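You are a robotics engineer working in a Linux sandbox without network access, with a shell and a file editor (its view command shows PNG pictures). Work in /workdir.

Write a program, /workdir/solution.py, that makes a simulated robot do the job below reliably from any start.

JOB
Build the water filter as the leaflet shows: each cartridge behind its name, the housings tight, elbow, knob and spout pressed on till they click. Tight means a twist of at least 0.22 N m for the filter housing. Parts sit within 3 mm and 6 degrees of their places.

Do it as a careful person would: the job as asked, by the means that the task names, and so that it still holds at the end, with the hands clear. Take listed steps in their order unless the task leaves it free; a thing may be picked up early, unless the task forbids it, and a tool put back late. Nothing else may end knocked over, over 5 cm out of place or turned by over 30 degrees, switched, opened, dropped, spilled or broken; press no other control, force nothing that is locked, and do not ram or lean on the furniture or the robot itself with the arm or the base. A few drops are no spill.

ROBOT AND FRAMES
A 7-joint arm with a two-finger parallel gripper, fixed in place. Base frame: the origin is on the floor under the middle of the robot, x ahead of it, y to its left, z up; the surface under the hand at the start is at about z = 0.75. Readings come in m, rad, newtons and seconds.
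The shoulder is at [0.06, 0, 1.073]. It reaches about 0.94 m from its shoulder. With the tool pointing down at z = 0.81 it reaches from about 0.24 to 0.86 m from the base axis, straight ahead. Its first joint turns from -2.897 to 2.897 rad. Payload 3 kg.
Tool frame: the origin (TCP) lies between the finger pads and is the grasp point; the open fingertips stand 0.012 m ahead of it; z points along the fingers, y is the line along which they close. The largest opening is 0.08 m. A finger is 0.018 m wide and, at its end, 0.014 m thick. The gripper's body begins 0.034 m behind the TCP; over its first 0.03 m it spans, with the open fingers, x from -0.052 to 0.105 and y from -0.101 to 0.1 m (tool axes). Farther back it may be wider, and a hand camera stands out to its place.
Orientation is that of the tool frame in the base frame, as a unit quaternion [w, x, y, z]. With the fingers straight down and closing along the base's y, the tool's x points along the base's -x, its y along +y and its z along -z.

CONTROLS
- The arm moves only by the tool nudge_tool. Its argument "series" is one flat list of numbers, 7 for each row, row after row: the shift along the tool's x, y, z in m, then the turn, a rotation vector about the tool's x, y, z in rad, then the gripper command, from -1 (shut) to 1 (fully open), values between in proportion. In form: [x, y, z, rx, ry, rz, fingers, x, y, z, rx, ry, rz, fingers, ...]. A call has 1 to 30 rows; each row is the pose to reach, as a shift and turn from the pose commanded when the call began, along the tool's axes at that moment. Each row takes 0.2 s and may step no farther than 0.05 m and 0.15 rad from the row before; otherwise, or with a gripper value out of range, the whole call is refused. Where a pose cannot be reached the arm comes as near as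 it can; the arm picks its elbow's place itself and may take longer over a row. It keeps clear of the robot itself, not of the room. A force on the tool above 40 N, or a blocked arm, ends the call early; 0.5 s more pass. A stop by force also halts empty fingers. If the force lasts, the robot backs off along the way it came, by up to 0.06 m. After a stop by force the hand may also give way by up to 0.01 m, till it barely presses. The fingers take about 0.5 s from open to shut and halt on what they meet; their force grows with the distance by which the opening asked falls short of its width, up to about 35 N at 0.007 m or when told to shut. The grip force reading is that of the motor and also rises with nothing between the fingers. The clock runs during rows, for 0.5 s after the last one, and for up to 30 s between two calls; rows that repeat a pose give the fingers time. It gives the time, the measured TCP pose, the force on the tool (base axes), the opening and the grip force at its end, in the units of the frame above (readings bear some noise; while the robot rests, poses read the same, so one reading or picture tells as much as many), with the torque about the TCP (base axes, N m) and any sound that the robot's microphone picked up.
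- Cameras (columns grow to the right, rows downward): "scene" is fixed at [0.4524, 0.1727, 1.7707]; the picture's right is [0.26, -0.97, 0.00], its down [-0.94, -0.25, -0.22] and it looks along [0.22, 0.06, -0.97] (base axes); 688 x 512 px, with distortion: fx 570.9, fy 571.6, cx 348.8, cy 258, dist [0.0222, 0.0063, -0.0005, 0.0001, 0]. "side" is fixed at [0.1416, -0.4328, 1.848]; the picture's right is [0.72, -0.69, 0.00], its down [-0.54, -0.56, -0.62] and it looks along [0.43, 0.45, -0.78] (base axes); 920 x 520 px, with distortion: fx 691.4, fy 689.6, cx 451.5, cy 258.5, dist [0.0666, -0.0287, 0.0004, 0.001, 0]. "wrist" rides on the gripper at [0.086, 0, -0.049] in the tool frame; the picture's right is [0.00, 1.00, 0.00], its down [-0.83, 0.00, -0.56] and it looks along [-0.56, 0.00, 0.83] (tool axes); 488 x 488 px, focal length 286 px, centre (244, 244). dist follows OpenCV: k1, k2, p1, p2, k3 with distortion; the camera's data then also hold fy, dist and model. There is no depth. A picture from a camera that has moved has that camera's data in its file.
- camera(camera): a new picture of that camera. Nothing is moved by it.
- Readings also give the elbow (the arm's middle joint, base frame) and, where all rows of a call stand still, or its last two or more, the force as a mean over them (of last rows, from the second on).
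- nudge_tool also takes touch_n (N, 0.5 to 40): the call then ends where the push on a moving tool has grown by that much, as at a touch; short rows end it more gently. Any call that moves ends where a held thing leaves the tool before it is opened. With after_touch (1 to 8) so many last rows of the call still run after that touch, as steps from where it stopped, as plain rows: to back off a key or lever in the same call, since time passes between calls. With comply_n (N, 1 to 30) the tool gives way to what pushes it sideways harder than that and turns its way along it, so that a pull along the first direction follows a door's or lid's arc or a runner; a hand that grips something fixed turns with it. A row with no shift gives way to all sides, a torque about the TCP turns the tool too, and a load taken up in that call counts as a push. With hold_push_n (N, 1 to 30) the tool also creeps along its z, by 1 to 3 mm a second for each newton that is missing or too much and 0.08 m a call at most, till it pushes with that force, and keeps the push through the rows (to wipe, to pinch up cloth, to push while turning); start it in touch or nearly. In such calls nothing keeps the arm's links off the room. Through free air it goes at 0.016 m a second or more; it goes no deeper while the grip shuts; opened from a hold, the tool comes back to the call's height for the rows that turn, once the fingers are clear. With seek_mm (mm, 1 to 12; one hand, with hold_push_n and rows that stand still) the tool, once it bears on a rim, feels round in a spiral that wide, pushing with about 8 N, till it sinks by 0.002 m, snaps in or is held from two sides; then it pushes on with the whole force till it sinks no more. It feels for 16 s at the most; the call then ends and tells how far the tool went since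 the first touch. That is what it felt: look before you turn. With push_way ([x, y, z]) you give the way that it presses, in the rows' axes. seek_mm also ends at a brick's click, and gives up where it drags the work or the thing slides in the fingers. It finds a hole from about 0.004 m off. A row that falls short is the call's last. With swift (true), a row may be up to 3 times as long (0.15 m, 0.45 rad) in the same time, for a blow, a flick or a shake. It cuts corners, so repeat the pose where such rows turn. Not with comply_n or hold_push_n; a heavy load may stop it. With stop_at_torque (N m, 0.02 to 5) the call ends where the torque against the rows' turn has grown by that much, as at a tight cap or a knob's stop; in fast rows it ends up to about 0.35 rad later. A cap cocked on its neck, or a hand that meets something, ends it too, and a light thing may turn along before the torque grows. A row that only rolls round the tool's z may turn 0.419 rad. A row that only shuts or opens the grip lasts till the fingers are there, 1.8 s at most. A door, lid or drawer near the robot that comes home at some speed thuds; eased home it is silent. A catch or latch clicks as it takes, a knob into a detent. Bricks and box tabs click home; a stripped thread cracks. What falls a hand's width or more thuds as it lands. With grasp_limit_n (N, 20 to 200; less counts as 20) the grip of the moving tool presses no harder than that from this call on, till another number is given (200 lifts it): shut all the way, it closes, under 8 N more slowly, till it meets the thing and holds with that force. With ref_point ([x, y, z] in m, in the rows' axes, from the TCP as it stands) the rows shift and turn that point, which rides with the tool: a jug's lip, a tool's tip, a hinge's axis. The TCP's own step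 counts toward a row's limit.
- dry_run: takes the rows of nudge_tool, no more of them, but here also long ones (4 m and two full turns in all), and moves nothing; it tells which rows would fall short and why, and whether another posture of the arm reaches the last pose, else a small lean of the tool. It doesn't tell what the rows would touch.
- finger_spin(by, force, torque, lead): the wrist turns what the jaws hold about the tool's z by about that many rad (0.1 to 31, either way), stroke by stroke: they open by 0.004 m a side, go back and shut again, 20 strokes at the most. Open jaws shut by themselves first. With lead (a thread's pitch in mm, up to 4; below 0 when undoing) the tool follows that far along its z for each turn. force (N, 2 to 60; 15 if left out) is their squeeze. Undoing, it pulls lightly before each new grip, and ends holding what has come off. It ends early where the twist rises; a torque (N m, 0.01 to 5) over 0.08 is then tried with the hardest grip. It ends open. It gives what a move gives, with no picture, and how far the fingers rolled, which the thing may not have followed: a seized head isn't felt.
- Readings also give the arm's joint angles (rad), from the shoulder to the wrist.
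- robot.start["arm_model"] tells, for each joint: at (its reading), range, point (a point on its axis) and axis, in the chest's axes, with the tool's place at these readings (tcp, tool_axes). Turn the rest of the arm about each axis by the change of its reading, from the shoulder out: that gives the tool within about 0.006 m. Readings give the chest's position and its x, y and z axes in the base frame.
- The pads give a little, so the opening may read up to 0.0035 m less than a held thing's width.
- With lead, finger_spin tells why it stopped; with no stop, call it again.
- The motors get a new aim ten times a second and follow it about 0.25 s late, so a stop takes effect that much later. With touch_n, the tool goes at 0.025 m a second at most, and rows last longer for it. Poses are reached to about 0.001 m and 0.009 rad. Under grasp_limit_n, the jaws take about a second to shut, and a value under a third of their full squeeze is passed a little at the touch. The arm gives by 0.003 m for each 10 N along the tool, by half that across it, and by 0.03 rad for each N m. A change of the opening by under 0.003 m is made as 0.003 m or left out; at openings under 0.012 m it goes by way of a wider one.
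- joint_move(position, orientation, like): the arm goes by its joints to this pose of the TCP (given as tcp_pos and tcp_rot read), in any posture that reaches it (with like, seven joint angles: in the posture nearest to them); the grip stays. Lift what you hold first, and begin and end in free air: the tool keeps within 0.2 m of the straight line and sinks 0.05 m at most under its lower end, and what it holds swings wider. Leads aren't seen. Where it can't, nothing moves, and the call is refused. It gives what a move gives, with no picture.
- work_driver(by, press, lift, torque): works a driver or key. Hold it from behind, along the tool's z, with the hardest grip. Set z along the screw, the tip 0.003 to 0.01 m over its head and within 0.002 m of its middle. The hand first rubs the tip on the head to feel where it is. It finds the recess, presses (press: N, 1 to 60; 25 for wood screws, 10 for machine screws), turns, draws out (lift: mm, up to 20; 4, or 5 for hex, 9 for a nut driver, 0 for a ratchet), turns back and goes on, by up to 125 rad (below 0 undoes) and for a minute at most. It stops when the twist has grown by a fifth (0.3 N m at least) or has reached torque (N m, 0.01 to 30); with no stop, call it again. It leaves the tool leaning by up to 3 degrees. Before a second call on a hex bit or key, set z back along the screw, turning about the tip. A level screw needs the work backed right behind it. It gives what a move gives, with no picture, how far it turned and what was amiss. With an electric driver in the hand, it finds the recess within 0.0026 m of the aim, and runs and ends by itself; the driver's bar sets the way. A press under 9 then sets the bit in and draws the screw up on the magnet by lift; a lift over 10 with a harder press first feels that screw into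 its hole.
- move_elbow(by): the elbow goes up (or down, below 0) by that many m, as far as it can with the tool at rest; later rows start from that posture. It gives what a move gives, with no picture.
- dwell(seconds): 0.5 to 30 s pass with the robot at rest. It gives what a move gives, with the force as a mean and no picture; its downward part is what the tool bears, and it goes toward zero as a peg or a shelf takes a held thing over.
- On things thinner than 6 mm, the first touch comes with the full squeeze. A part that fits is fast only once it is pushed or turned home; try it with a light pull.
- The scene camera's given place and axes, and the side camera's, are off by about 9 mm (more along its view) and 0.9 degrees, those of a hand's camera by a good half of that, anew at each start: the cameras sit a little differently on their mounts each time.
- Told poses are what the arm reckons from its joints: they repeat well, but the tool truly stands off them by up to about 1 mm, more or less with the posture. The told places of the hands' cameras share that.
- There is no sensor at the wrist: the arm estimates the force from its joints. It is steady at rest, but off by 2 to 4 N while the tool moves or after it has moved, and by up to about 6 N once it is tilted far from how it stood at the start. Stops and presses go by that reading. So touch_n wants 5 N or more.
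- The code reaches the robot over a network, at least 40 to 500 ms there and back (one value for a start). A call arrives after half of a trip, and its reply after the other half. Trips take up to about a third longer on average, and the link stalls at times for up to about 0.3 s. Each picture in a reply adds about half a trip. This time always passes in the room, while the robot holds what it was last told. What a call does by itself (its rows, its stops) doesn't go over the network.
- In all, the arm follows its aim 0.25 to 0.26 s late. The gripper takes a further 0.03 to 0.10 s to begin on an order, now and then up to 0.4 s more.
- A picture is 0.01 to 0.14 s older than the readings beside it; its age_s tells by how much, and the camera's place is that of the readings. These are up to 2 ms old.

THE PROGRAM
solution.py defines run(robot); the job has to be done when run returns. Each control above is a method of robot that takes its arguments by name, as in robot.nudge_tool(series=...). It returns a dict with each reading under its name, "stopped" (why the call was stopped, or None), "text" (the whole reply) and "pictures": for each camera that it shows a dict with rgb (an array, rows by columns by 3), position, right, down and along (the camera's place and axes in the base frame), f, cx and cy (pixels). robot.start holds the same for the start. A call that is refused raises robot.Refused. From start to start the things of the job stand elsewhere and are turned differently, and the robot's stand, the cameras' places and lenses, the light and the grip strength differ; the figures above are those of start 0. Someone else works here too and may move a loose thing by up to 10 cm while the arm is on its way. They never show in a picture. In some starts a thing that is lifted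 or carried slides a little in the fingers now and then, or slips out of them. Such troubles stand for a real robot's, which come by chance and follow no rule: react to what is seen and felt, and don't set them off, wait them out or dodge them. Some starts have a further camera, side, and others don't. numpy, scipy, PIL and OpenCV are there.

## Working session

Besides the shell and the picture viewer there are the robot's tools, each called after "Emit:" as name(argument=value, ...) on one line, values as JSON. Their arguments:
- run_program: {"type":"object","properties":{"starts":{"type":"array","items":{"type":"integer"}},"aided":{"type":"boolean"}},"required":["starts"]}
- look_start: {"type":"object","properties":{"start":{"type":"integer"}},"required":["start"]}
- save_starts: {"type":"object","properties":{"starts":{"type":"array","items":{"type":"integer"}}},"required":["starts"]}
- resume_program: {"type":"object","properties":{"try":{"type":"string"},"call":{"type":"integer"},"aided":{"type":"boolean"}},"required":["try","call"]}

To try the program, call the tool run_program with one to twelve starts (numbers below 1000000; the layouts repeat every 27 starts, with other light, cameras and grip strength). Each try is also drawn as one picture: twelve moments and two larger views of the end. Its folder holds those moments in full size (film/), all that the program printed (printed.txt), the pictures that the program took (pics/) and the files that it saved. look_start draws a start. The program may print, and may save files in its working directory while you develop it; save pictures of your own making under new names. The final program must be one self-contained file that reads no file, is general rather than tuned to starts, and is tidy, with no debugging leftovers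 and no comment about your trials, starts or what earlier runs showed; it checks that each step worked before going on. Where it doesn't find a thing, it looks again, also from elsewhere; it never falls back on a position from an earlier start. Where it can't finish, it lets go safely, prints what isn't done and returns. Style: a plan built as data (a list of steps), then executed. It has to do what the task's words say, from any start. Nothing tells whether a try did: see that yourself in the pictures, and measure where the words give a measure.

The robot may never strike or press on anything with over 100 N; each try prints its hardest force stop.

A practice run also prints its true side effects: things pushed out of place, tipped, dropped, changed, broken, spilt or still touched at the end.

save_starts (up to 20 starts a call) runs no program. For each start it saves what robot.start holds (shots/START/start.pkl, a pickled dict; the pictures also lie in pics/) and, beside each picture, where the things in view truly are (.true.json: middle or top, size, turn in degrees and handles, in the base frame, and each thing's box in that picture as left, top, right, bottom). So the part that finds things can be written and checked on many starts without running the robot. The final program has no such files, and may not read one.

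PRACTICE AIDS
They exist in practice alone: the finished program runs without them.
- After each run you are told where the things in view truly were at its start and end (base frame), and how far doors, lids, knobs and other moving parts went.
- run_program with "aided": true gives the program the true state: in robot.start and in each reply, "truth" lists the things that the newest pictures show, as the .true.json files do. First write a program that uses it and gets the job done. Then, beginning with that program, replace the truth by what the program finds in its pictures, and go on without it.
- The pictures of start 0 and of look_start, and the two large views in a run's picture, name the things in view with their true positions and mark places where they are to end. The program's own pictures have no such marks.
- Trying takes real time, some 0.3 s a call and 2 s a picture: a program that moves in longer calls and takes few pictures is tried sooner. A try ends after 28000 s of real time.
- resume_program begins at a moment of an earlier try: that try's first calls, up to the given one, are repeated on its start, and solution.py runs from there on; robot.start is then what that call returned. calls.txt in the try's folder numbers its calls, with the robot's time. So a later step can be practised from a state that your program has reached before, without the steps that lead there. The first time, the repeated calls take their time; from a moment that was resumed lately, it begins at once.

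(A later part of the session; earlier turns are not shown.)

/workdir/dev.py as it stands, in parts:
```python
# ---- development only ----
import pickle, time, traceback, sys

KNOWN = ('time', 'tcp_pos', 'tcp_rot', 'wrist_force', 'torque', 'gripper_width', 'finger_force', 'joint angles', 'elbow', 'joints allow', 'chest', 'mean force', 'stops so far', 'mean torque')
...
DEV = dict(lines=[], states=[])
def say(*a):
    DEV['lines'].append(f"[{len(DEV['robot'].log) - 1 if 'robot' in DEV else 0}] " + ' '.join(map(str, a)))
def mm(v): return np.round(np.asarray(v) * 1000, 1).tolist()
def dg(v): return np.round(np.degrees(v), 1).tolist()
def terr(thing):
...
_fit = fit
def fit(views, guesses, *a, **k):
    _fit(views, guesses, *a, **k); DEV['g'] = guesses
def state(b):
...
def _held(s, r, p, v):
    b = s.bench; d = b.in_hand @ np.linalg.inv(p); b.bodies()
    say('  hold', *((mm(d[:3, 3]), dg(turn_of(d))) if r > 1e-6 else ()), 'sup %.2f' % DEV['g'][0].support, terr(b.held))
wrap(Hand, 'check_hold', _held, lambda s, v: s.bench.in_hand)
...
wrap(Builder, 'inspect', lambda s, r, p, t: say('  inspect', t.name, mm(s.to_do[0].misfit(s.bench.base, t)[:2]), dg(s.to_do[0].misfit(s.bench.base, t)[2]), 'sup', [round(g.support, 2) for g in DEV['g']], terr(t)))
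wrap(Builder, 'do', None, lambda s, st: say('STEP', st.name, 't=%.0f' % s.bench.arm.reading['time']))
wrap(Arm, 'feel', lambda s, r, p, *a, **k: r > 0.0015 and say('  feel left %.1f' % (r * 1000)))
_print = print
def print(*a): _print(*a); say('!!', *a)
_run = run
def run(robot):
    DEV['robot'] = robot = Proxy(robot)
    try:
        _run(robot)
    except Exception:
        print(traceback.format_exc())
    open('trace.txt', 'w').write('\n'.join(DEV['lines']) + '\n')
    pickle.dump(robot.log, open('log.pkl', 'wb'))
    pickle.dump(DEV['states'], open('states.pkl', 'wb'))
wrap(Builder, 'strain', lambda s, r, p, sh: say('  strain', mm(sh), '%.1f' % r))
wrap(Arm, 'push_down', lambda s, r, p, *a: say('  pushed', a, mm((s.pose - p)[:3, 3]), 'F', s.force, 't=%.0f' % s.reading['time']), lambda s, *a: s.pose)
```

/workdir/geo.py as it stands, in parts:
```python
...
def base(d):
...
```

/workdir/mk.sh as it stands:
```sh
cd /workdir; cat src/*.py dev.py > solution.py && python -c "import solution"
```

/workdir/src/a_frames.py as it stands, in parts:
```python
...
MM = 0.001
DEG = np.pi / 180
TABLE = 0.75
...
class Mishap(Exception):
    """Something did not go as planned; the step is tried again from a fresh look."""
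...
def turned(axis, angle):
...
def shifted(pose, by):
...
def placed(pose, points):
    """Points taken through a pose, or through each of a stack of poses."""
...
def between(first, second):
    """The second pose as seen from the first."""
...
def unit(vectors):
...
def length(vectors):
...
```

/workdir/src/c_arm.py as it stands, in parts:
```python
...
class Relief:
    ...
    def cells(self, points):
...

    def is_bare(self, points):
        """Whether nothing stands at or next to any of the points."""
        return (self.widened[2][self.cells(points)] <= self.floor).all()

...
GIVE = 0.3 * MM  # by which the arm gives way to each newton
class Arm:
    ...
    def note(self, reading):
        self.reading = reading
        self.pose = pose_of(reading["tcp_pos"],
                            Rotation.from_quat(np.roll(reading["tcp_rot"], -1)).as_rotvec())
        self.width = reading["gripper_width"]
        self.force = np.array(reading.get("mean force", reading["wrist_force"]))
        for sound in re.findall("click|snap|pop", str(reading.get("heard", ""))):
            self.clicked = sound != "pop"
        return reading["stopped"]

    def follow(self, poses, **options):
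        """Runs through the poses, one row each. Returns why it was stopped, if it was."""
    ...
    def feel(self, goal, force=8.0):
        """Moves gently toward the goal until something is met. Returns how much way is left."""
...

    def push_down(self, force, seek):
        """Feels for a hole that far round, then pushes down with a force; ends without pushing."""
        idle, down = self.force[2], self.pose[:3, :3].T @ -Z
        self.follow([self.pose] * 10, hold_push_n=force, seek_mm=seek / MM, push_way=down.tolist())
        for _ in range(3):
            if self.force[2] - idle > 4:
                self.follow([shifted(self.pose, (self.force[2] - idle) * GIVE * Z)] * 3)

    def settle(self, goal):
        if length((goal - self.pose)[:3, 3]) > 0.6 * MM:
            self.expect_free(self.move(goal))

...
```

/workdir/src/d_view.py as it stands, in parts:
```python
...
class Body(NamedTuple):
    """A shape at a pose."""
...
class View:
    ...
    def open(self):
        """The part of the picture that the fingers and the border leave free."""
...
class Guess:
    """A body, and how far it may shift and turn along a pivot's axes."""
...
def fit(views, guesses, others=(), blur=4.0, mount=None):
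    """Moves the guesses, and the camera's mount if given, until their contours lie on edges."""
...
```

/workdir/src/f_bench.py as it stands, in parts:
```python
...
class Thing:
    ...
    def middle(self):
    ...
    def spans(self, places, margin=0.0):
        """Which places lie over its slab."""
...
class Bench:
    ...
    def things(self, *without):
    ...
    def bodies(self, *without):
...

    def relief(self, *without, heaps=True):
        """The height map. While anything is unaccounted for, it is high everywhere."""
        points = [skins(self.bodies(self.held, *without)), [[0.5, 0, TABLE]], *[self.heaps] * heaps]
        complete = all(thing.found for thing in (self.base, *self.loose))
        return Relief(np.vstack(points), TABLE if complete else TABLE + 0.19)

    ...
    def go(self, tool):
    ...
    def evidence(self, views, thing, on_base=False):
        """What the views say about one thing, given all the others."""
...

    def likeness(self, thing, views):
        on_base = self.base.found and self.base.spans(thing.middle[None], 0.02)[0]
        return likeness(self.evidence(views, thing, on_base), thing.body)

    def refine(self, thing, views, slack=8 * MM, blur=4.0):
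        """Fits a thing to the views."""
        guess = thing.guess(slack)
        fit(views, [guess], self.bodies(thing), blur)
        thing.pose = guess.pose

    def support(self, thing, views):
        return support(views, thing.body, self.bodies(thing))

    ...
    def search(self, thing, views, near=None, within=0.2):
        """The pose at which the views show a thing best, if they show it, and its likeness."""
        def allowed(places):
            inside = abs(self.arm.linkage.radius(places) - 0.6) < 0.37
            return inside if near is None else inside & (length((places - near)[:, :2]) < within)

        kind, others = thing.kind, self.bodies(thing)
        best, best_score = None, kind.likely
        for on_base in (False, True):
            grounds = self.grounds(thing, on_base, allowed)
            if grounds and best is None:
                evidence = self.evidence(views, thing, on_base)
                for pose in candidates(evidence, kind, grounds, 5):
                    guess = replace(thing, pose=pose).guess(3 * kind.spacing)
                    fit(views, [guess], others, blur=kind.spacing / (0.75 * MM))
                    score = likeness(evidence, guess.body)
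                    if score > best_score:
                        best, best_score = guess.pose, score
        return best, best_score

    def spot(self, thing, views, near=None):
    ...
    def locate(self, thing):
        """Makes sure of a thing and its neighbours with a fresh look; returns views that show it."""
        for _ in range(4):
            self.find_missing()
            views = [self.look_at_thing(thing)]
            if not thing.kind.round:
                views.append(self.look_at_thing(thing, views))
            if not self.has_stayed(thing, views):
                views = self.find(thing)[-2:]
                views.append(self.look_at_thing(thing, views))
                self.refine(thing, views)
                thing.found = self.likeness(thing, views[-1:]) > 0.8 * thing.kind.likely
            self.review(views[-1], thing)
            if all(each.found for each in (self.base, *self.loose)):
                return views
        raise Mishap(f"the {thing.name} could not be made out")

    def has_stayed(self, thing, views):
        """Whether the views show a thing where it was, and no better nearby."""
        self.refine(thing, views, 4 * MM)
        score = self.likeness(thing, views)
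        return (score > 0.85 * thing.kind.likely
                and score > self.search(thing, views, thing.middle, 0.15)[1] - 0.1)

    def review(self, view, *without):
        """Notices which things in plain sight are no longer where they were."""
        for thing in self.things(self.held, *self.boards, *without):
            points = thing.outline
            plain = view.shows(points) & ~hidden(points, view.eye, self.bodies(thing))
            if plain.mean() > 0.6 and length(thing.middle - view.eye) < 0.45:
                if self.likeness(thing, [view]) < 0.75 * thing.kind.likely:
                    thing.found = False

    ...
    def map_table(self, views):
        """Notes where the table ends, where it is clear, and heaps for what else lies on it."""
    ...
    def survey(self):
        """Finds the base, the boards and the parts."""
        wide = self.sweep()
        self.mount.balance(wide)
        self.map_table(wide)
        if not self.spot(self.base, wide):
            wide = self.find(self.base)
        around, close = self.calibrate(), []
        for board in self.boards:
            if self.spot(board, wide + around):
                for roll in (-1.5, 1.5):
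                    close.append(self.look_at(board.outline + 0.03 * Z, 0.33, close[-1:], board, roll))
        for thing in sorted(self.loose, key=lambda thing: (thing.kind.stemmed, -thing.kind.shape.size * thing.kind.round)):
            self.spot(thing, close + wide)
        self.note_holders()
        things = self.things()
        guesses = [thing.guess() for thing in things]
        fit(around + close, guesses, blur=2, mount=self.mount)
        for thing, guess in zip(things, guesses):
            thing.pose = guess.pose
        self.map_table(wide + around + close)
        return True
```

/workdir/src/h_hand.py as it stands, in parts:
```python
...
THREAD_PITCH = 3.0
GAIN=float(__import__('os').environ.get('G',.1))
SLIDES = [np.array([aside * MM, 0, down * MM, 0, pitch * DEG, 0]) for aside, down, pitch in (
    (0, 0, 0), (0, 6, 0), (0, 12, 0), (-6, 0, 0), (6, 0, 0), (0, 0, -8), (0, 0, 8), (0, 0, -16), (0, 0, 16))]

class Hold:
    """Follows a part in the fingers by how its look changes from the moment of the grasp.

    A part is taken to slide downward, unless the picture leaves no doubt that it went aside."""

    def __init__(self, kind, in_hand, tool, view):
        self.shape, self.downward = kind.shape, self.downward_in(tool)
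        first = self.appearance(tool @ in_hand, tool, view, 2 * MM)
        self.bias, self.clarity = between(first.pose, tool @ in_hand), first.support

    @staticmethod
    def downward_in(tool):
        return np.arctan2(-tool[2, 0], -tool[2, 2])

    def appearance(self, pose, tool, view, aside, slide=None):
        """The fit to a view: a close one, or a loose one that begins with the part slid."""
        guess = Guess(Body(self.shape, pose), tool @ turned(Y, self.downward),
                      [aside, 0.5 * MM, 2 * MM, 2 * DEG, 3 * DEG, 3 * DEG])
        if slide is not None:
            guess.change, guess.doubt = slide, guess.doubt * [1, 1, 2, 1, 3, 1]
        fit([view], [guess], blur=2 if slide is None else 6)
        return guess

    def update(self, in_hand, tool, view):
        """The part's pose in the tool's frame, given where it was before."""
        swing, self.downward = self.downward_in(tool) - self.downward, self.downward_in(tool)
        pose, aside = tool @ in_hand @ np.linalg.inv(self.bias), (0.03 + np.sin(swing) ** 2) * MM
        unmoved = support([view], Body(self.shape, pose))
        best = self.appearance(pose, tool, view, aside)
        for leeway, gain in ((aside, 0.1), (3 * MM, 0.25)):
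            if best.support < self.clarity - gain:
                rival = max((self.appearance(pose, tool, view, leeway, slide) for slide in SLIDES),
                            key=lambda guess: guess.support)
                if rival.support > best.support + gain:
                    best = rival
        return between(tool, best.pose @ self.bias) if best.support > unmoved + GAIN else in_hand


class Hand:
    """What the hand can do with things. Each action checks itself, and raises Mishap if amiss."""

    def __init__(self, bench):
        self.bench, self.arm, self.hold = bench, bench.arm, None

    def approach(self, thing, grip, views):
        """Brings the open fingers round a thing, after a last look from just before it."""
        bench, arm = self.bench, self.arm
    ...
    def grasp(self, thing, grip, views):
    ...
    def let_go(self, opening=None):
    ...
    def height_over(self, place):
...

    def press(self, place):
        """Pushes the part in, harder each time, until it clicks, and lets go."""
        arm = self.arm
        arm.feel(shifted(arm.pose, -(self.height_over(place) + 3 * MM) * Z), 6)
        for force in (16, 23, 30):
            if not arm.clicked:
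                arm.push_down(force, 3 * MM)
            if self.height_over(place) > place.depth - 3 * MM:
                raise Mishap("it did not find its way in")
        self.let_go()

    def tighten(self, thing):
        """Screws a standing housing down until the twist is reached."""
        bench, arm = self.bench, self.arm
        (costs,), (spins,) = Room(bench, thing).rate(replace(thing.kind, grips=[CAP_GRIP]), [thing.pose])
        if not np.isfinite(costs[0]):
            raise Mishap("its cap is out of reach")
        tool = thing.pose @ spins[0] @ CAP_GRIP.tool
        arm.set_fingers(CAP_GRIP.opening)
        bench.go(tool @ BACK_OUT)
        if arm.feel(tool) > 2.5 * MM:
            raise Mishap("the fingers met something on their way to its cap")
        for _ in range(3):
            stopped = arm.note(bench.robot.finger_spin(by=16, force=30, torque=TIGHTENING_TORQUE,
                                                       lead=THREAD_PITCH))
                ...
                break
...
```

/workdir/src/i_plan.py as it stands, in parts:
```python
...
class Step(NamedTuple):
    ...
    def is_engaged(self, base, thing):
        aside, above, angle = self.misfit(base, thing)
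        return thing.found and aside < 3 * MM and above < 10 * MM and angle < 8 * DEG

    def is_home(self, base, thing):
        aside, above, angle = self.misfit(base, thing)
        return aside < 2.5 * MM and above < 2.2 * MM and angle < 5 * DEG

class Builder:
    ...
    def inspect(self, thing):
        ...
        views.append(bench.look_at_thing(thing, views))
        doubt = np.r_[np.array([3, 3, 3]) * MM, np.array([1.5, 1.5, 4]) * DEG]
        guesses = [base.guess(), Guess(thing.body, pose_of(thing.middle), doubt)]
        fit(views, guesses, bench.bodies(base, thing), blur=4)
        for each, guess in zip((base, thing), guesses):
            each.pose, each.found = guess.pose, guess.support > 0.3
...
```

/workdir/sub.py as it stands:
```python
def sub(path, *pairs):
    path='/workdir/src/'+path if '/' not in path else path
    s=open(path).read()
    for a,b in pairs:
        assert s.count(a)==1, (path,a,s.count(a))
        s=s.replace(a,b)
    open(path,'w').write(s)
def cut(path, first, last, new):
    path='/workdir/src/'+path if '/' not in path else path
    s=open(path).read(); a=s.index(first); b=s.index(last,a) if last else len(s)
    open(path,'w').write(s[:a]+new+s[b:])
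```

View /workdir/viz/m.png

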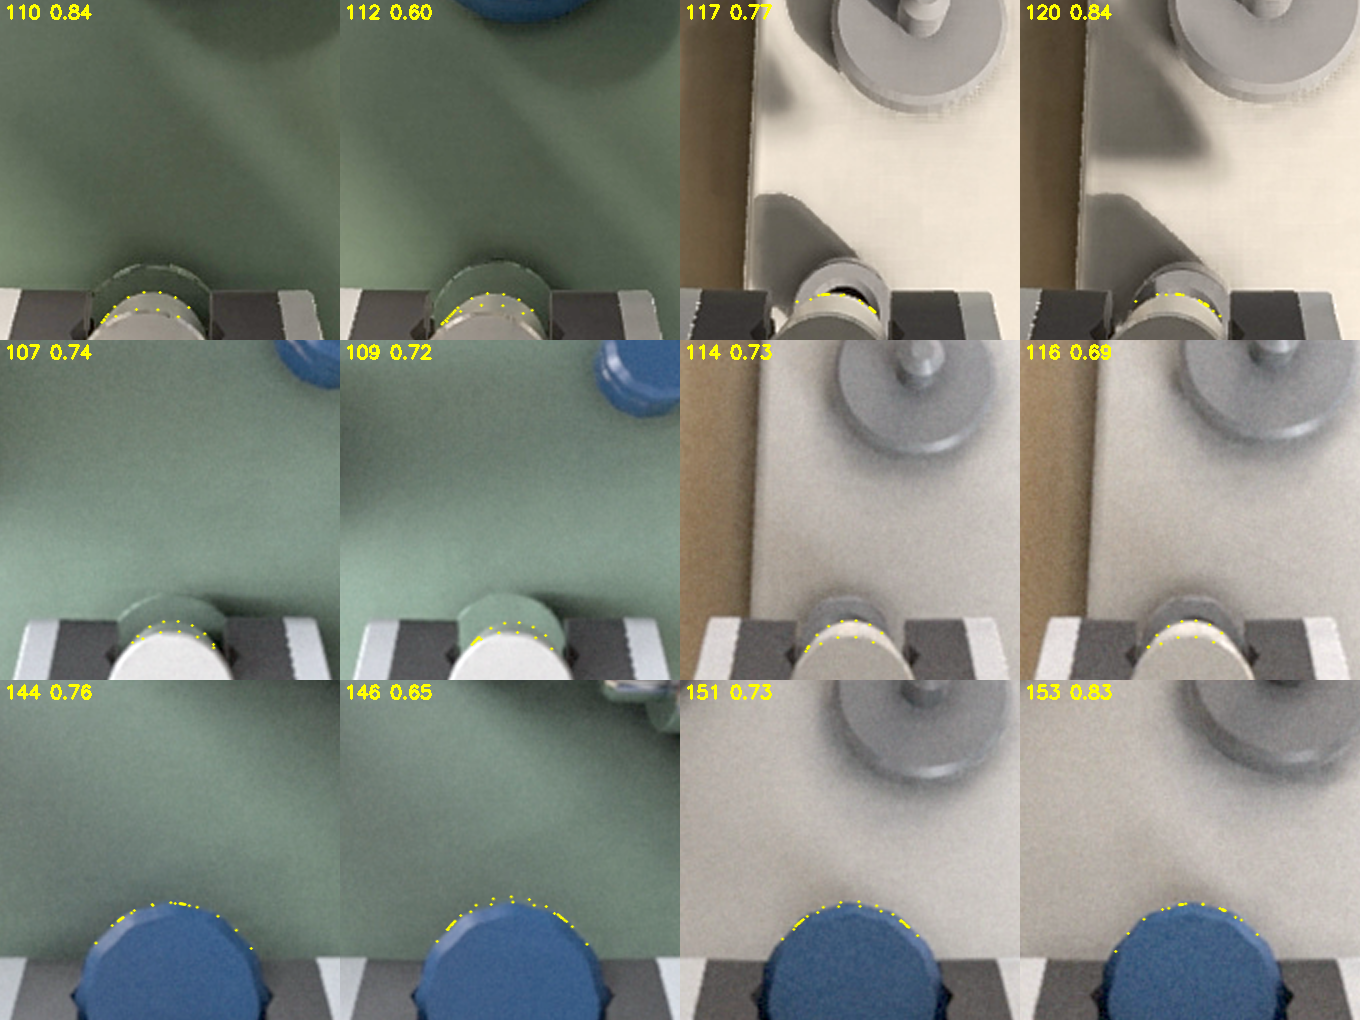

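```bash
cd /workdir; export OMP_NUM_THREADS=1; python - <<'E'
from sub import *
sub('h_hand.py',("GAIN=float(__import__('os').environ.get('G',.1))\n",""))
cut('h_hand.py','class Hold:','class Hand:','''class Hold:
    """Follows a part in the fingers by how its look changes from the moment of the grasp.

    A part is taken to slide downward, unless the picture leaves no doubt that it went aside."""

    def __init__(self, kind, in_hand, tool, view):
        self.shape, self.downward = kind.shape, self.downward_in(tool)
        first = self.appearance(tool @ in_hand, tool, view, (2 * MM, 2 * MM))
        self.bias, self.clarity = between(first.pose, tool @ in_hand), first.support

    @staticmethod
    def downward_in(tool):
        return np.arctan2(-tool[2, 0], -tool[2, 2])

    def appearance(self, pose, tool, view, leeway, slide=None):
        """The fit to a view: a close one, or a loose one that begins with the part slid."""
        guess = Guess(Body(self.shape, pose), tool @ turned(Y, self.downward),
                      [leeway[0], 0.5 * MM, leeway[1], 2 * DEG, 3 * DEG, 3 * DEG])
        if slide is not None:
            guess.change, guess.doubt = slide, guess.doubt * [1, 1, 2, 1, 3, 1]
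        fit([view], [guess], blur=2 if slide is None else 6)
        return guess

    def update(self, in_hand, tool, view):
        """The part's pose in the tool's frame, given where it was before."""
        swing, self.downward = self.downward_in(tool) - self.downward, self.downward_in(tool)
        across_sight = length(unit(tool[:3, 3] - view.eye)[:2])
        likely = (0.03 + np.array([np.sin(swing) ** 2, 2 * across_sight ** 6])) * MM
        pose = tool @ in_hand @ np.linalg.inv(self.bias)
        best = self.appearance(pose, tool, view, likely)
        for leeway, gain in ((likely, 0.1), ((3 * MM, 2 * MM), 0.3)):
            if best.support < self.clarity - gain:
                rival = max((self.appearance(pose, tool, view, leeway, slide) for slide in SLIDES),
                            key=lambda guess: guess.support)
                if rival.support > best.support + gain:
                    best = rival
        if best.support < support([view], Body(self.shape, pose)) + 0.15:
            return in_hand
        return between(tool, best.pose @ self.bias)


''')
cut('h_hand.py','    def press(self, place):','    def tighten(','''    def press(self, place):
        """Pushes the part in, harder each time, until it clicks, and lets go."""
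        arm = self.arm
        arm.feel(shifted(arm.pose, -(self.height_over(place) + 3 * MM) * Z), 6)
        if self.height_over(place) > 4 * MM and not arm.clicked:
            arm.push_down(16, 3 * MM)
        for force, seek in ((16, 0), (24, 0), (30, 3 * MM), (30, 0)):
            if not arm.clicked:
                if self.height_over(place) > place.depth - 3 * MM:
                    raise Mishap("it did not find its way in")
                arm.push_down(force, seek)
        self.let_go()

''')
cut('c_arm.py','    def push_down(','    def settle(','''    def push_down(self, force, seek=0.0):
        """Pushes down with a force, after feeling for a hole `seek` far round; then eases off."""
        idle, down = self.force[2], self.pose[:3, :3].T @ -Z
        self.follow([self.pose] * 10, hold_push_n=force, push_way=down.tolist(),
                    **({"seek_mm": seek / MM} if seek else {}))
        for _ in range(3):
            if self.force[2] - idle > 9:
                self.follow([shifted(self.pose, (self.force[2] - idle - 6) * GIVE * Z)] * 3)

''')
sub('c_arm.py',('np.array(reading.get("mean force", reading["wrist_force"]))','np.array(reading["wrist_force"])'),
('''    def is_bare(self, points):''','''    def buried(self, points):
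        """The share of the points that lie inside things."""
        return (points[:, 2] < self.height[self.cells(points)] - 4 * MM).mean()

    def is_bare(self, points):'''))
cut('f_bench.py','    def likeness(self, thing, views):','    def refine(','''    def evidence_at(self, views, thing):
        """What the views say about a thing about the place where it is believed to be."""
        on_base = self.base.found and self.base.spans(thing.middle[None], 0.02)[0]
        return self.evidence(views, thing, on_base)

    def likeness(self, thing, views):
        return likeness(self.evidence_at(views, thing), thing.body)

    def merit(self, thing, guess, evidence, lenience=1.0):
        """How good a fit of the thing is; zero if it cannot be the thing."""
        shape, score = thing.kind.shape, likeness(evidence, guess.body)
        if score < lenience * thing.kind.likely:
            return 0.0
        if shape.slab is None and (guess.support < lenience * 0.42 or self.relief(
                thing, heaps=False, wary=False).buried(placed(guess.pose, shape.outline)) > 0.3):
            return 0.0
        return score + 0.5 * guess.support

''')
sub('f_bench.py',
('''    def relief(self, *without, heaps=True):
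        """The height map. While anything is unaccounted for, it is high everywhere."""''','''    def relief(self, *without, heaps=True, wary=True):
        """The height map. A wary one is high everywhere while anything is unaccounted for."""'''),
("TABLE if complete else TABLE + 0.19)","TABLE + 0.19 if wary and not complete else TABLE)"),
('''if they show it, and its likeness."""''','''if they show it, and its merit."""'''),
("best, best_score = None, kind.likely","best, most = None, 0.0"),
('''                    score = likeness(evidence, guess.body)
                    if score > best_score:
                        best, best_score = guess.pose, score
        return best, best_score
''','''                    merit = self.merit(thing, guess, evidence)
                    if merit > most:
                        best, most = guess.pose, merit
        return best, most
'''),
('''                self.refine(thing, views)
                thing.found = self.likeness(thing, views[-1:]) > 0.8 * thing.kind.likely
''','''                thing.found = self.has_stayed(thing, views)
'''))
cut('f_bench.py','    def has_stayed(','    def review(','''    def has_stayed(self, thing, views):
        """Whether the views show a thing about where it was. Its pose is brought up to date."""
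        before, guess = thing.middle, self.refine(thing, views, 4 * MM)
        merit = self.merit(thing, guess, self.evidence_at(views, thing), lenience=0.85)
        rival, rival_merit = self.search(thing, views, before, 0.15)
        if rival_merit > merit + 0.04:
            thing.pose = rival
        return max(merit, rival_merit) > 0 and length(thing.middle - before) < 0.02

''')
sub('f_bench.py',("""        thing.pose = guess.pose

    def support(""","""        thing.pose = guess.pose
        return guess

    def support("""),
("""        self.map_table(wide + around + close)
        return True""","""        self.map_table(wide + around + close)
        for thing in self.loose:
            if thing.kind.stemmed:
                self.locate(thing)
        return True"""))
cut('i_plan.py','''        doubt = np.r_[np.array([3, 3, 3])''','''        for each, guess in zip((base, thing), guesses):''','''        doubt, fits = np.r_[np.array([2, 2, 3]) * MM, np.array([1.5, 1.5, 4]) * DEG], []
        for yaw in (0,) if thing.kind.round else (0, -10 * DEG, 10 * DEG):
            pose = thing.pose @ turned(Z, yaw)
            fits.append([base.guess(), Guess(Body(thing.kind.shape, pose), pose, doubt)])
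            fit(views, fits[-1], bench.bodies(base, thing))
        guesses = max(fits, key=lambda guesses: guesses[1].support)
''')
sub('i_plan.py',("above < 10 * MM and angle < 8 * DEG","above < 10 * MM and angle < 4.5 * DEG"),("above < 2.2 * MM and angle < 5 * DEG","above < 2.2 * MM and angle < 4.5 * DEG"))
E
python t20.py 015_start1 015_start6 016_start{0,2,7,8,10,13,14,16} | cut -c1-150
```

```text
start1 knob 1.6  403:1.5,-1(1.5,-1) 407:1.8,-1(2.0,-0) 410:1.9,-1(2.1,-1) 420:2.3,-1(2.3,-1) 422:1.6,-0(1.6,-0) 425:1.9,-1(2.1,-1)
start1 spout 2.4  477:0.9,-2(0.9,-2) 480:1.6,-1(1.6,-1) 483:1.1,-1(1.4,-1) 489:1.7,-1(2.3,-1) 492:1.3,-2(1.9,-2) 494:1.0,-0(1.7,-1) 496:1.1,-0(2.0,-2)
start1 spout 3.5  524:2.1,-4(2.1,-4) 526:2.4,-3(2.4,-3) 528:1.1,-3(2.1,-3)
start6 seal rin 1.2  71:2.8,-1(1.6,-1) 73:1.6,-1(1.7,-0) 76:1.5,-1(0.9,-0)
start6 spout 4.1  441:2.4,-3(1.8,-3) 444:2.7,-3(2.2,-3) 447:3.0,-4(2.3,-4)
start13 knob 1.9  146:0.6,-2(0.4,-2) 151:2.8,-1(0.6,1) 153:2.8,-1(0.5,1)
start14 spout 1.3  285:0.8,-1(1.1,-0) 288:0.9,-0(1.5,6) 290:1.0,0(1.7,6) 292:0.7,0(1.2,6) 295:1.0,1(1.5,6)
start16 spout 2.8  131:3.2,-0(3.2,-0) 135:3.0,5(3.0,5) 138:1.7,1(2.1,2)
start16 spout 1.8  162:0.3,-1(0.3,-1) 166:2.3,-1(0.9,-0) 168:2.5,-1(0.4,-1)
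```

```bash
cd /workdir; export OMP_NUM_THREADS=1; python - <<'E'
from sub import *
sub('/workdir/dev.py',
("""    DEV['lines'].append(f"[{len(DEV['robot'].log) - 1 if 'robot' in DEV else 0}] " + ' '.join(map(str, a)))
""","""    with open('trace.txt', 'a') as f:
        f.write(f"[{len(DEV['robot'].log) - 1 if 'robot' in DEV else 0}] " + ' '.join(map(str, a)) + '\\n')
"""),
("""    open('trace.txt', 'w').write('\\n'.join(DEV['lines']) + '\\n')
""","""    say('END', usage())
"""),
("import pickle, time, traceback, sys\n","import pickle, time, traceback, sys, resource\ndef usage(): return 'cpu %.0f rss %.0f' % (time.process_time(), resource.getrusage(0).ru_maxrss / 1000)\n"),
("'t=%.0f' % s.bench.arm.reading['time']))","'t=%.0f' % s.bench.arm.reading['time'], usage()))"),
("fit(views, guesses, *a, **k):\n    _fit(views, guesses, *a, **k); DEV['g'] = guesses","fit(views, guesses, *a, **k):\n    _fit(views, guesses, *a, **k); DEV['g'] = guesses"),
(", 'sup %.2f' % DEV['g'][0].support, terr(b.held))",", 'sup %.2f' % DEV['g'][0].support, terr(b.held))"),
("def print(*a): _print(*a); say('!!', *a)","def print(*a):\n    say('!!', *a); DEV['n'] = DEV.get('n', 0) + 1\n    if DEV['n'] < 6 or 'built' in a[0] or 'Not done' in a[0]: _print(*[str(x)[:300] for x in a])"))
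E
sh mk.sh; cat > mon.sh <<'E'
while true; do echo "$(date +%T) $(free -m | awk '/Mem/{print $3,$7}') $(ps -eo rss,pcpu,cmd --sort=-rss | head -4 | tail -3 | cut -c1-60 | tr '\n' '|')"; sleep 60; done
E
nohup sh mon.sh > mon.txt 2>&1 &
python t19.py 016_start2:54
```

```text
016_start2 heaps 12807 clear 2826
   elbow r 0.56  <1> [w40 l24 1->l65 holder] [w19 l30 1->l30 goal 1] 11s
   knob r 0.67  <2> [w29 l20 1->l20 goal 3] 1s
   spout r 0.77  <0> [w10 l3 2->l0 goal 0] 0s
```

Emit:
run_program(starts=[23,27,29,30,31,32,34,36,37,40,41,47], aided=true)

```text
start 23: the program ran to its end; ended at 1486 s after 552 calls; force stops 0; side effects: none; picture: runs/017_start23/film.png
truly, at the start (base frame, m): filter base middle [0.679, 0.043, 0.779], turned 8.0 degrees; seal ring middle [0.577, 0.324, 0.768], turned 90.0 degrees; sediment cartridge middle [0.779, 0.435, 0.803], turned 38.0 degrees; seal ring middle [0.675, 0.324, 0.768], turned 90.0 degrees; carbon cartridge middle [0.561, 0.437, 0.803], turned -72.0 degrees; seal ring middle [0.773, 0.324, 0.768], turned 90.0 degrees; mineral cartridge middle [0.69, 0.436, 0.803], turned -130.0 degrees; filter housing middle [0.577, -0.13, 0.822], turned 90.0 degrees; filter housing middle [0.675, -0.13, 0.822], turned 90.0 degrees; filter housing middle [0.768, -0.119, 0.822], turned 168.0 degrees; inlet elbow middle [0.565, -0.236, 0.78], turned -90.0 degrees; valve knob middle [0.663, -0.236, 0.768], turned 90.0 degrees; filter spout middle [0.759, -0.237, 0.844], turned -90.0 degrees
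truly, at the end (base frame, m): filter base middle [0.679, 0.045, 0.779], turned 8.0 degrees; seal ring middle [0.675, 0.072, 0.78], turned -155.0 degrees; sediment cartridge middle [0.588, 0.06, 0.837], turned 60.0 degrees; seal ring middle [0.587, 0.061, 0.78], turned -157.0 degrees; carbon cartridge middle [0.675, 0.073, 0.837], turned 25.0 degrees; seal ring middle [0.762, 0.086, 0.78], turned -176.0 degrees; mineral cartridge middle [0.762, 0.084, 0.837], turned -92.0 degrees; filter housing middle [0.675, 0.073, 0.846], turned 141.0 degrees; filter housing middle [0.588, 0.061, 0.846], turned -7.0 degrees; filter housing middle [0.762, 0.085, 0.846], turned 160.0 degrees; inlet elbow middle [0.58, -0.025, 0.8], turned 9.0 degrees; valve knob middle [0.685, 0.0, 0.794], turned -111.0 degrees; filter spout middle [0.795, -0.012, 0.865], turned 8.0 degrees; housing board middle [0.675, -0.178, 0.762], turned -90.0 degrees; filter leaflet middle [0.945, 0.097, 0.883], turned -90.0 degrees
spout: it has slid in the fingers
spout: it is not to be seen in its place
The water filter is built.

start 27: the program ran to its end; ended at 1440 s after 504 calls; force stops 1, the hardest at 40 N; side effects: none; picture: runs/017_start27/film.png
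truly, at the start (base frame, m): filter base middle [0.643, 0.201, 0.779], turned -17.0 degrees; seal ring middle [0.577, 0.424, 0.768], turned 90.0 degrees; sediment cartridge middle [0.773, 0.524, 0.803], turned 90.0 degrees; seal ring middle [0.675, 0.424, 0.768], turned 90.0 degrees; carbon cartridge middle [0.577, 0.524, 0.803], turned 90.0 degrees; seal ring middle [0.773, 0.424, 0.768], turned 90.0 degrees; mineral cartridge middle [0.675, 0.524, 0.803], turned 90.0 degrees; filter housing middle [0.562, -0.042, 0.822], turned 89.0 degrees; filter housing middle [0.643, -0.042, 0.822], turned 8.0 degrees; filter housing middle [0.771, -0.047, 0.822], turned 53.0 degrees; inlet elbow middle [0.53, -0.154, 0.767], turned -119.0 degrees; valve knob middle [0.628, -0.138, 0.768], turned -79.0 degrees; filter spout middle [0.742, -0.153, 0.844], turned -92.0 degrees
truly, at the end (base frame, m): filter base middle [0.642, 0.2, 0.779], turned -18.0 degrees; seal ring middle [0.65, 0.227, 0.78], turned 74.0 degrees; sediment cartridge middle [0.567, 0.254, 0.837], turned -122.0 degrees; seal ring middle [0.734, 0.2, 0.78], turned -18.0 degrees; carbon cartridge middle [0.651, 0.227, 0.837], turned 87.0 degrees; seal ring middle [0.567, 0.253, 0.78], turned -63.0 degrees; mineral cartridge middle [0.735, 0.2, 0.837], turned 163.0 degrees; filter housing middle [0.734, 0.2, 0.846], turned -149.0 degrees; filter housing middle [0.566, 0.253, 0.846], turned 78.0 degrees; filter housing middle [0.65, 0.226, 0.846], turned 43.0 degrees; inlet elbow middle [0.522, 0.179, 0.8], turned -16.0 degrees; valve knob middle [0.628, 0.156, 0.794], turned 40.0 degrees; filter spout middle [0.722, 0.098, 0.865], turned -19.0 degrees; filter leaflet middle [0.951, 0.193, 0.883], turned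 -91.0 degrees; housing board middle [0.659, -0.092, 0.762], turned -91.0 degrees
seal ring: it has slid in the fingers
The water filter is built.

start 29: the simulator could not run this start; take another

start 30: the program ran to its end; ended at 395 s after 142 calls; force stops 0; side effects: none; picture: runs/017_start30/film.png
truly, at the start (base frame, m): filter base middle [0.66, 0.09, 0.779], turned 157.0 degrees; seal ring middle [0.577, 0.324, 0.768], turned 90.0 degrees; sediment cartridge middle [0.773, 0.424, 0.803], turned 90.0 degrees; seal ring middle [0.675, 0.324, 0.768], turned 90.0 degrees; carbon cartridge middle [0.595, 0.438, 0.803], turned -32.0 degrees; seal ring middle [0.773, 0.324, 0.768], turned 90.0 degrees; mineral cartridge middle [0.675, 0.424, 0.803], turned 90.0 degrees; filter housing middle [0.555, -0.129, 0.822], turned 92.0 degrees; filter housing middle [0.653, -0.125, 0.822], turned 92.0 degrees; filter housing middle [0.758, -0.109, 0.822], turned -78.0 degrees; inlet elbow middle [0.532, -0.221, 0.767], turned -163.0 degrees; valve knob middle [0.634, -0.217, 0.768], turned -127.0 degrees; filter spout middle [0.741, -0.229, 0.844], turned -88.0 degrees; housing board middle [0.654, -0.173, 0.762], turned -88.0 degrees; checked towel middle [0.655, -0.4, 0.773], its own corners [[0.659, -0.394, 0.751], [0.725, -0.328, 0.756], [0.62, -0.394, 0.78], [0.524, -0.377, 0.751]], 20% lying open
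truly, at the end (base frame, m): filter base middle [0.584, 0.076, 0.779], turned 156.0 degrees; seal ring middle [0.577, 0.324, 0.768], turned 90.0 degrees; sediment cartridge middle [0.773, 0.424, 0.803], turned 90.0 degrees; seal ring middle [0.675, 0.324, 0.768], turned 90.0 degrees; carbon cartridge middle [0.595, 0.438, 0.803], turned -32.0 degrees; seal ring middle [0.652, 0.016, 0.787], turned 11.0 degrees; mineral cartridge middle [0.675, 0.424, 0.803], turned 90.0 degrees; filter housing middle [0.555, -0.129, 0.822], turned 92.0 degrees; filter housing middle [0.653, -0.125, 0.822], turned 92.0 degrees; filter housing middle [0.758, -0.109, 0.822], turned -78.0 degrees; inlet elbow middle [0.532, -0.221, 0.767], turned -163.0 degrees; valve knob middle [0.634, -0.217, 0.768], turned -127.0 degrees; filter spout middle [0.741, -0.229, 0.844], turned -88.0 degrees; housing board middle [0.654, -0.173, 0.762], turned -88.0 degrees; filter leaflet middle [0.95, 0.133, 0.883], turned -89.0 degrees
seal ring: no grip leads to its place
seal ring: no grip leads to its place
seal ring: no grip leads to its place
seal ring: no grip leads to its place
seal ring: no grip leads to its place
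Not done: seal ring, seal ring, seal ring, sediment cartridge, carbon cartridge, mineral cartridge, housing, housing, housing, elbow, knob, spout

start 31: the program ran to its end; ended at 545 s after 202 calls; force stops 0; side effects: none; picture: runs/017_start31/film.png
truly, at the start (base frame, m): filter base middle [0.616, 0.14, 0.779], turned -44.0 degrees; seal ring middle [0.568, 0.373, 0.768], turned 91.0 degrees; sediment cartridge middle [0.763, 0.476, 0.803], turned 91.0 degrees; seal ring middle [0.666, 0.375, 0.768], turned 91.0 degrees; carbon cartridge middle [0.567, 0.473, 0.803], turned 91.0 degrees; seal ring middle [0.764, 0.376, 0.768], turned 91.0 degrees; mineral cartridge middle [0.649, 0.462, 0.803], turned -61.0 degrees; filter housing middle [0.566, -0.116, 0.822], turned 20.0 degrees; filter housing middle [0.648, -0.099, 0.822], turned 94.0 degrees; filter housing middle [0.746, -0.093, 0.822], turned 94.0 degrees; inlet elbow middle [0.559, -0.232, 0.767], turned -43.0 degrees; valve knob middle [0.656, -0.203, 0.768], turned -149.0 degrees; filter spout middle [0.739, -0.2, 0.844], turned -87.0 degrees
truly, at the end (base frame, m): filter base middle [0.616, 0.14, 0.779], turned -44.0 degrees; seal ring middle [0.573, 0.222, 0.78], turned -171.0 degrees; sediment cartridge middle [0.841, 0.324, 0.772], turned -179.0 degrees; seal ring middle [0.635, 0.161, 0.787], turned 47.0 degrees; carbon cartridge middle [0.567, 0.473, 0.803], turned 91.0 degrees; seal ring middle [0.698, 0.099, 0.787], turned 77.0 degrees; mineral cartridge middle [0.649, 0.462, 0.803], turned -61.0 degrees; filter housing middle [0.566, -0.116, 0.822], turned 20.0 degrees; filter housing middle [0.648, -0.099, 0.822], turned 94.0 degrees; filter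 housing middle [0.746, -0.093, 0.822], turned 94.0 degrees; inlet elbow middle [0.559, -0.232, 0.767], turned -43.0 degrees; valve knob middle [0.656, -0.203, 0.768], turned -149.0 degrees; filter spout middle [0.739, -0.2, 0.844], turned -87.0 degrees; filter leaflet middle [0.953, 0.137, 0.883], turned -90.0 degrees; cartridge board middle [0.665, 0.423, 0.758], turned -89.0 degrees; napkin middle [0.616, 0.614, 0.77], its own corners [[0.641, 0.594, 0.751], [0.505, 0.586, 0.77], [0.535, 0.632, 0.814], [0.758, 0.634, 0.756]], 21% lying open
sediment cartridge: the part slipped from the fingers
sediment cartridge: no grip leads to its place
sediment cartridge: no grip leads to its place
sediment cartridge: no grip leads to its place
sediment cartridge: no grip leads to its place
Not done: sediment cartridge, carbon cartridge, mineral cartridge, housing, housing, housing, elbow, knob, spout

start 32: the program ran to its end; ended at 1935 s after 789 calls; force stops 0; side effects: none; picture: runs/017_start32/film.png
truly, at the start (base frame, m): filter base middle [0.47, 0.528, 0.779], turned 3.0 degrees; seal ring middle [0.25, 0.637, 0.768], turned 135.0 degrees; sediment cartridge middle [0.317, 0.846, 0.803], turned 135.0 degrees; seal ring middle [0.319, 0.706, 0.768], turned 135.0 degrees; carbon cartridge middle [0.194, 0.718, 0.803], turned 29.0 degrees; seal ring middle [0.388, 0.776, 0.768], turned 135.0 degrees; mineral cartridge middle [0.264, 0.769, 0.803], turned -81.0 degrees; filter housing middle [0.572, 0.277, 0.822], turned 140.0 degrees; filter housing middle [0.634, 0.353, 0.822], turned 140.0 degrees; filter housing middle [0.697, 0.428, 0.822], turned 140.0 degrees; inlet elbow middle [0.645, 0.2, 0.78], turned -40.0 degrees;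 valve knob middle [0.708, 0.276, 0.768], turned 140.0 degrees; filter spout middle [0.765, 0.377, 0.767], turned -130.0 degrees; cartridge board middle [0.285, 0.74, 0.758], turned -45.0 degrees
truly, at the end (base frame, m): filter base middle [0.468, 0.528, 0.779], turned 3.0 degrees; seal ring middle [0.378, 0.551, 0.78], turned 139.0 degrees; sediment cartridge middle [0.38, 0.551, 0.837], turned 122.0 degrees; seal ring middle [0.467, 0.557, 0.78], turned 111.0 degrees; carbon cartridge middle [0.467, 0.556, 0.837], turned -178.0 degrees; seal ring middle [0.554, 0.561, 0.78], turned 93.0 degrees; mineral cartridge middle [0.555, 0.56, 0.837], turned 28.0 degrees; filter housing middle [0.467, 0.556, 0.846], turned 150.0 degrees; filter housing middle [0.379, 0.551, 0.846], turned -21.0 degrees; filter housing middle [0.555, 0.561, 0.846], turned 49.0 degrees; inlet elbow middle [0.364, 0.466, 0.8], turned 5.0 degrees; valve knob middle [0.471, 0.482, 0.794], turned 173.0 degrees; filter spout middle [0.179, 0.419, 0.76], turned -179.0 degrees; cartridge board middle [0.285, 0.74, 0.758], turned -45.0 degrees
Not done: spout

start 34: the program ran to its end; ended at 1524 s after 519 calls; force stops 0; side effects: none; picture: runs/017_start34/film.png
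truly, at the start (base frame, m): filter base middle [0.778, 0.045, 0.779], turned 79.0 degrees; seal ring middle [0.609, 0.273, 0.768], turned 90.0 degrees; sediment cartridge middle [0.805, 0.373, 0.803], turned 90.0 degrees; seal ring middle [0.707, 0.273, 0.768], turned 90.0 degrees; carbon cartridge middle [0.609, 0.373, 0.803], turned 90.0 degrees; seal ring middle [0.805, 0.273, 0.768], turned 90.0 degrees; mineral cartridge middle [0.707, 0.373, 0.803], turned 90.0 degrees; filter housing middle [0.62, -0.175, 0.822], turned 9.0 degrees; filter housing middle [0.709, -0.189, 0.822], turned 91.0 degrees; filter housing middle [0.807, -0.186, 0.822], turned 91.0 degrees; inlet elbow middle [0.601, -0.297, 0.78], turned -89.0 degrees; valve knob middle [0.7, -0.295, 0.768], turned 91.0 degrees; filter spout middle [0.801, -0.301, 0.768], turned -10.0 degrees
truly, at the end (base frame, m): filter base middle [0.66, 0.04, 0.779], turned 80.0 degrees; seal ring middle [0.632, 0.045, 0.78], turned 49.0 degrees; sediment cartridge middle [0.617, -0.041, 0.837], turned 36.0 degrees; seal ring middle [0.646, 0.131, 0.78], turned 171.0 degrees; carbon cartridge middle [0.632, 0.045, 0.837], turned 35.0 degrees; seal ring middle [0.617, -0.043, 0.78], turned -107.0 degrees; mineral cartridge middle [0.647, 0.131, 0.837], turned 155.0 degrees; filter housing middle [0.632, 0.045, 0.846], turned -74.0 degrees; filter housing middle [0.617, -0.042, 0.846], turned 125.0 degrees; filter housing middle [0.647, 0.131, 0.846], turned 84.0 degrees; inlet elbow middle [0.697, -0.076, 0.8], turned 80.0 degrees; valve knob middle [0.705, 0.032, 0.794], turned -116.0 degrees; filter spout middle [0.801, -0.302, 0.768], turned -10.0 degrees; housing board middle [0.71, -0.237, 0.762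], turned -89.0 degrees; checked towel middle [0.704, -0.45, 0.773], its own corners [[0.709, -0.444, 0.751], [0.775, -0.378, 0.756], [0.67, -0.444, 0.78], [0.573, -0.428, 0.751]], 20% lying open; filter leaflet middle [0.986, 0.106, 0.883], turned -89.0 degrees
spout: no grip leads to its place
spout: no grip leads to its place
spout: no grip leads to its place
spout: no grip leads to its place
spout: no grip leads to its place
Not done: spout

start 36: the program ran to its end; ended at 1328 s after 467 calls; force stops 0; side effects: none; picture: runs/017_start36/film.png
truly, at the start (base frame, m): filter base middle [0.716, 0.147, 0.779], turned -106.0 degrees; seal ring middle [0.577, 0.374, 0.768], turned 90.0 degrees; sediment cartridge middle [0.773, 0.474, 0.803], turned 90.0 degrees; seal ring middle [0.675, 0.374, 0.768], turned 90.0 degrees; carbon cartridge middle [0.596, 0.481, 0.803], turned -103.0 degrees; seal ring middle [0.773, 0.374, 0.768], turned 90.0 degrees; mineral cartridge middle [0.675, 0.474, 0.803], turned 90.0 degrees; filter housing middle [0.561, -0.086, 0.822], turned 89.0 degrees; filter housing middle [0.653, -0.108, 0.822], turned -159.0 degrees; filter housing middle [0.751, -0.102, 0.822], turned -109.0 degrees; inlet elbow middle [0.547, -0.192, 0.78], turned -91.0 degrees; valve knob middle [0.663, -0.208, 0.768], turned 26.0 degrees; filter spout middle [0.741, -0.196, 0.844], turned -91.0 degrees; housing board middle [0.658, -0.136, 0.762], turned -91.0 degrees; checked towel middle [0.654, -0.35, 0.773], its own corners [[0.659, -0.344, 0.751], [0.725, -0.278, 0.756], [0.62, -0.344, 0.78], [0.523, -0.328, 0.751]], 20% lying open
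truly, at the end (base frame, m): filter base middle [0.715, 0.147, 0.779], turned -106.0 degrees; seal ring middle [0.742, 0.139, 0.78], turned -152.0 degrees; sediment cartridge middle [0.767, 0.225, 0.837], turned 14.0 degrees; seal ring middle [0.766, 0.225, 0.78], turned 10.0 degrees; carbon cartridge middle [0.743, 0.14, 0.837], turned 16.0 degrees; seal ring middle [0.718, 0.055, 0.78], turned -74.0 degrees; mineral cartridge middle [0.719, 0.055, 0.837], turned 180.0 degrees; filter housing middle [0.718, 0.055, 0.846], turned 114.0 degrees; filter housing middle [0.767, 0.224, 0.846], turned -156.0 degrees; filter housing middle [0.742, 0.14, 0.846], turned 17.0 degrees; inlet elbow middle [0.691, 0.267, 0.8], turned -106.0 degrees; valve knob middle [0.671, 0.16, 0.794], turned -6.0 degrees; filter spout middle [0.616, 0.063, 0.865], turned -105.0 degrees; housing board middle [0.658, -0.136, 0.762], turned -91.0 degrees; filter leaflet middle [0.945, 0.147, 0.883], turned -90.0 degrees
The water filter is built.

start 37: the program ran to its end; ended at 2283 s after 822 calls; force stops 0; side effects: none; picture: runs/017_start37/film.png
truly, at the start (base frame, m): filter base middle [0.613, -0.014, 0.779], turned 176.0 degrees; seal ring middle [0.577, 0.274, 0.768], turned 90.0 degrees; sediment cartridge middle [0.773, 0.374, 0.803], turned 90.0 degrees; seal ring middle [0.675, 0.274, 0.768], turned 90.0 degrees; carbon cartridge middle [0.577, 0.374, 0.803], turned 90.0 degrees; seal ring middle [0.773, 0.274, 0.768], turned 90.0 degrees; mineral cartridge middle [0.675, 0.374, 0.803], turned 90.0 degrees; filter housing middle [0.571, -0.175, 0.822], turned 89.0 degrees; filter housing middle [0.669, -0.176, 0.822], turned 89.0 degrees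; filter housing middle [0.767, -0.177, 0.822], turned 89.0 degrees; inlet elbow middle [0.524, -0.286, 0.767], turned -68.0 degrees; valve knob middle [0.655, -0.282, 0.768], turned 89.0 degrees; filter spout middle [0.752, -0.284, 0.844], turned -91.0 degrees; housing board middle [0.668, -0.224, 0.762], turned -91.0 degrees
truly, at the end (base frame, m): filter base middle [0.613, -0.016, 0.779], turned 175.0 degrees; seal ring middle [0.698, -0.051, 0.78], turned -54.0 degrees; sediment cartridge middle [0.698, -0.05, 0.837], turned 131.0 degrees; seal ring middle [0.612, -0.044, 0.78], turned -7.0 degrees; carbon cartridge middle [0.611, -0.043, 0.837], turned -20.0 degrees; seal ring middle [0.524, -0.037, 0.78], turned -66.0 degrees; mineral cartridge middle [0.524, -0.036, 0.837], turned -81.0 degrees; filter housing middle [0.611, -0.044, 0.846], turned -14.0 degrees; filter housing middle [0.699, -0.051, 0.846], turned -49.0 degrees; filter housing middle [0.523, -0.036, 0.846], turned -3.0 degrees; inlet elbow middle [0.726, 0.032, 0.8], turned 175.0 degrees; valve knob middle [0.617, 0.03, 0.794], turned -68.0 degrees; filter spout middle [0.665, -0.31, 0.764], turned 78.0 degrees; housing board middle [0.668, -0.224, 0.762], turned -91.0 degrees; checked towel middle [0.655, -0.449, 0.773], its own corners [[0.659, -0.444, 0.751], [0.725, -0.378, 0.756], [0.616, -0.43, 0.775], [0.524, -0.427, 0.751]], 20% lying open
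spout: it did not find its way in
spout: it is not to be seen in its place
spout: it came to rest too high
spout: it came to rest too high
spout: it came to rest too high
Not done: spout

start 40: the simulator could not run this start; take another

start 41: the simulator could not run this start; take another

start 47: the program did not end by itself; ended at 110 s after 45 calls; force stops 0; side effects: none; picture: runs/017_start47/film.png
truly, at the start (base frame, m): filter base middle [0.688, 0.096, 0.779], turned -171.0 degrees; seal ring middle [0.566, 0.358, 0.768], turned 96.0 degrees; sediment cartridge middle [0.75, 0.478, 0.803], turned 96.0 degrees; seal ring middle [0.664, 0.368, 0.768], turned 96.0 degrees; carbon cartridge middle [0.575, 0.448, 0.803], turned 128.0 degrees; seal ring middle [0.761, 0.379, 0.768], turned 96.0 degrees; mineral cartridge middle [0.653, 0.468, 0.803], turned 96.0 degrees; filter housing middle [0.57, -0.075, 0.822], turned 89.0 degrees; filter housing middle [0.668, -0.076, 0.822], turned 89.0 degrees; filter housing middle [0.754, -0.074, 0.822], turned 156.0 degrees; inlet elbow middle [0.549, -0.258, 0.77], turned -92.0 degrees; valve knob middle [0.655, -0.182, 0.768], turned 89.0 degrees; filter spout middle [0.751, -0.184, 0.844], turned -91.0 degrees; housing board middle [0.667, -0.124, 0.762], turned -91.0 degrees; checked towel middle [0.655, -0.35, 0.773], its own corners [[0.659, -0.344, 0.751], [0.725, -0.278, 0.756], [0.62, -0.344, 0.78], [0.524, -0.327, 0.751]], 20% lying open
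truly, at the end (base frame, m): filter base middle [0.688, 0.096, 0.779], turned -171.0 degrees; seal ring middle [0.566, 0.358, 0.768], turned 96.0 degrees; sediment cartridge middle [0.75, 0.478, 0.803], turned 96.0 degrees; seal ring middle [0.664, 0.368, 0.768], turned 96.0 degrees; carbon cartridge middle [0.575, 0.448, 0.803], turned 128.0 degrees; seal ring middle [0.761, 0.379, 0.768], turned 96.0 degrees; mineral cartridge middle [0.653, 0.468, 0.803], turned 96.0 degrees; filter housing middle [0.57, -0.075, 0.822], turned 89.0 degrees; filter housing middle [0.668, -0.076, 0.822], turned 89.0 degrees; filter housing middle [0.754, -0.074, 0.822], turned 156.0 degrees; inlet elbow middle [0.549, -0.258, 0.77], turned -92.0 degrees; valve knob middle [0.655, -0.182, 0.768], turned 89.0 degrees; filter spout middle [0.751, -0.184, 0.844], turned -91.0 degrees; checked towel middle [0.655, -0.35, 0.773], its own corners [[0.659, -0.344, 0.751], [0.725, -0.278, 0.756], [0.62, -0.344, 0.78], [0.524, -0.327, 0.751]], 20% lying open; housing board middle [0.667, -0.124, 0.762], turned -91.0 degrees
```

```bash
cd /workdir; awk 'NR%5==1' mon.txt | cut -c1-220 | head -20; for s in 23 27 30 31 32 34 36 37 47; do echo "$s: $(tail -1 runs/017_start$s/trace.txt | cut -c1-100) | $(grep -m1 STEP runs/017_start$s/trace.txt)"; done; dmesg 2>/dev/null | tail -5
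```

```text
23: [552] END cpu 158 rss 443 | [49] STEP seal ring t=190 cpu 87 rss 443
27: [504] END cpu 153 rss 432 | [51] STEP seal ring t=192 cpu 88 rss 432
30: [142] END cpu 136 rss 422 | [52] STEP seal ring t=152 cpu 88 rss 422
31: [202] END cpu 129 rss 428 | [51] STEP seal ring t=206 cpu 93 rss 428
32: [789] END cpu 221 rss 429 | [52] STEP seal ring t=151 cpu 87 rss 429
34: [519] END cpu 197 rss 430 | [52] STEP seal ring t=194 cpu 88 rss 430
36: [467] END cpu 141 rss 441 | [54] STEP seal ring t=197 cpu 89 rss 441
37: [822] END cpu 216 rss 428 | [51] STEP seal ring t=161 cpu 90 rss 428
47: [28]   support base 0.62 err[-0.5, -0.0, -1.3] | 
```

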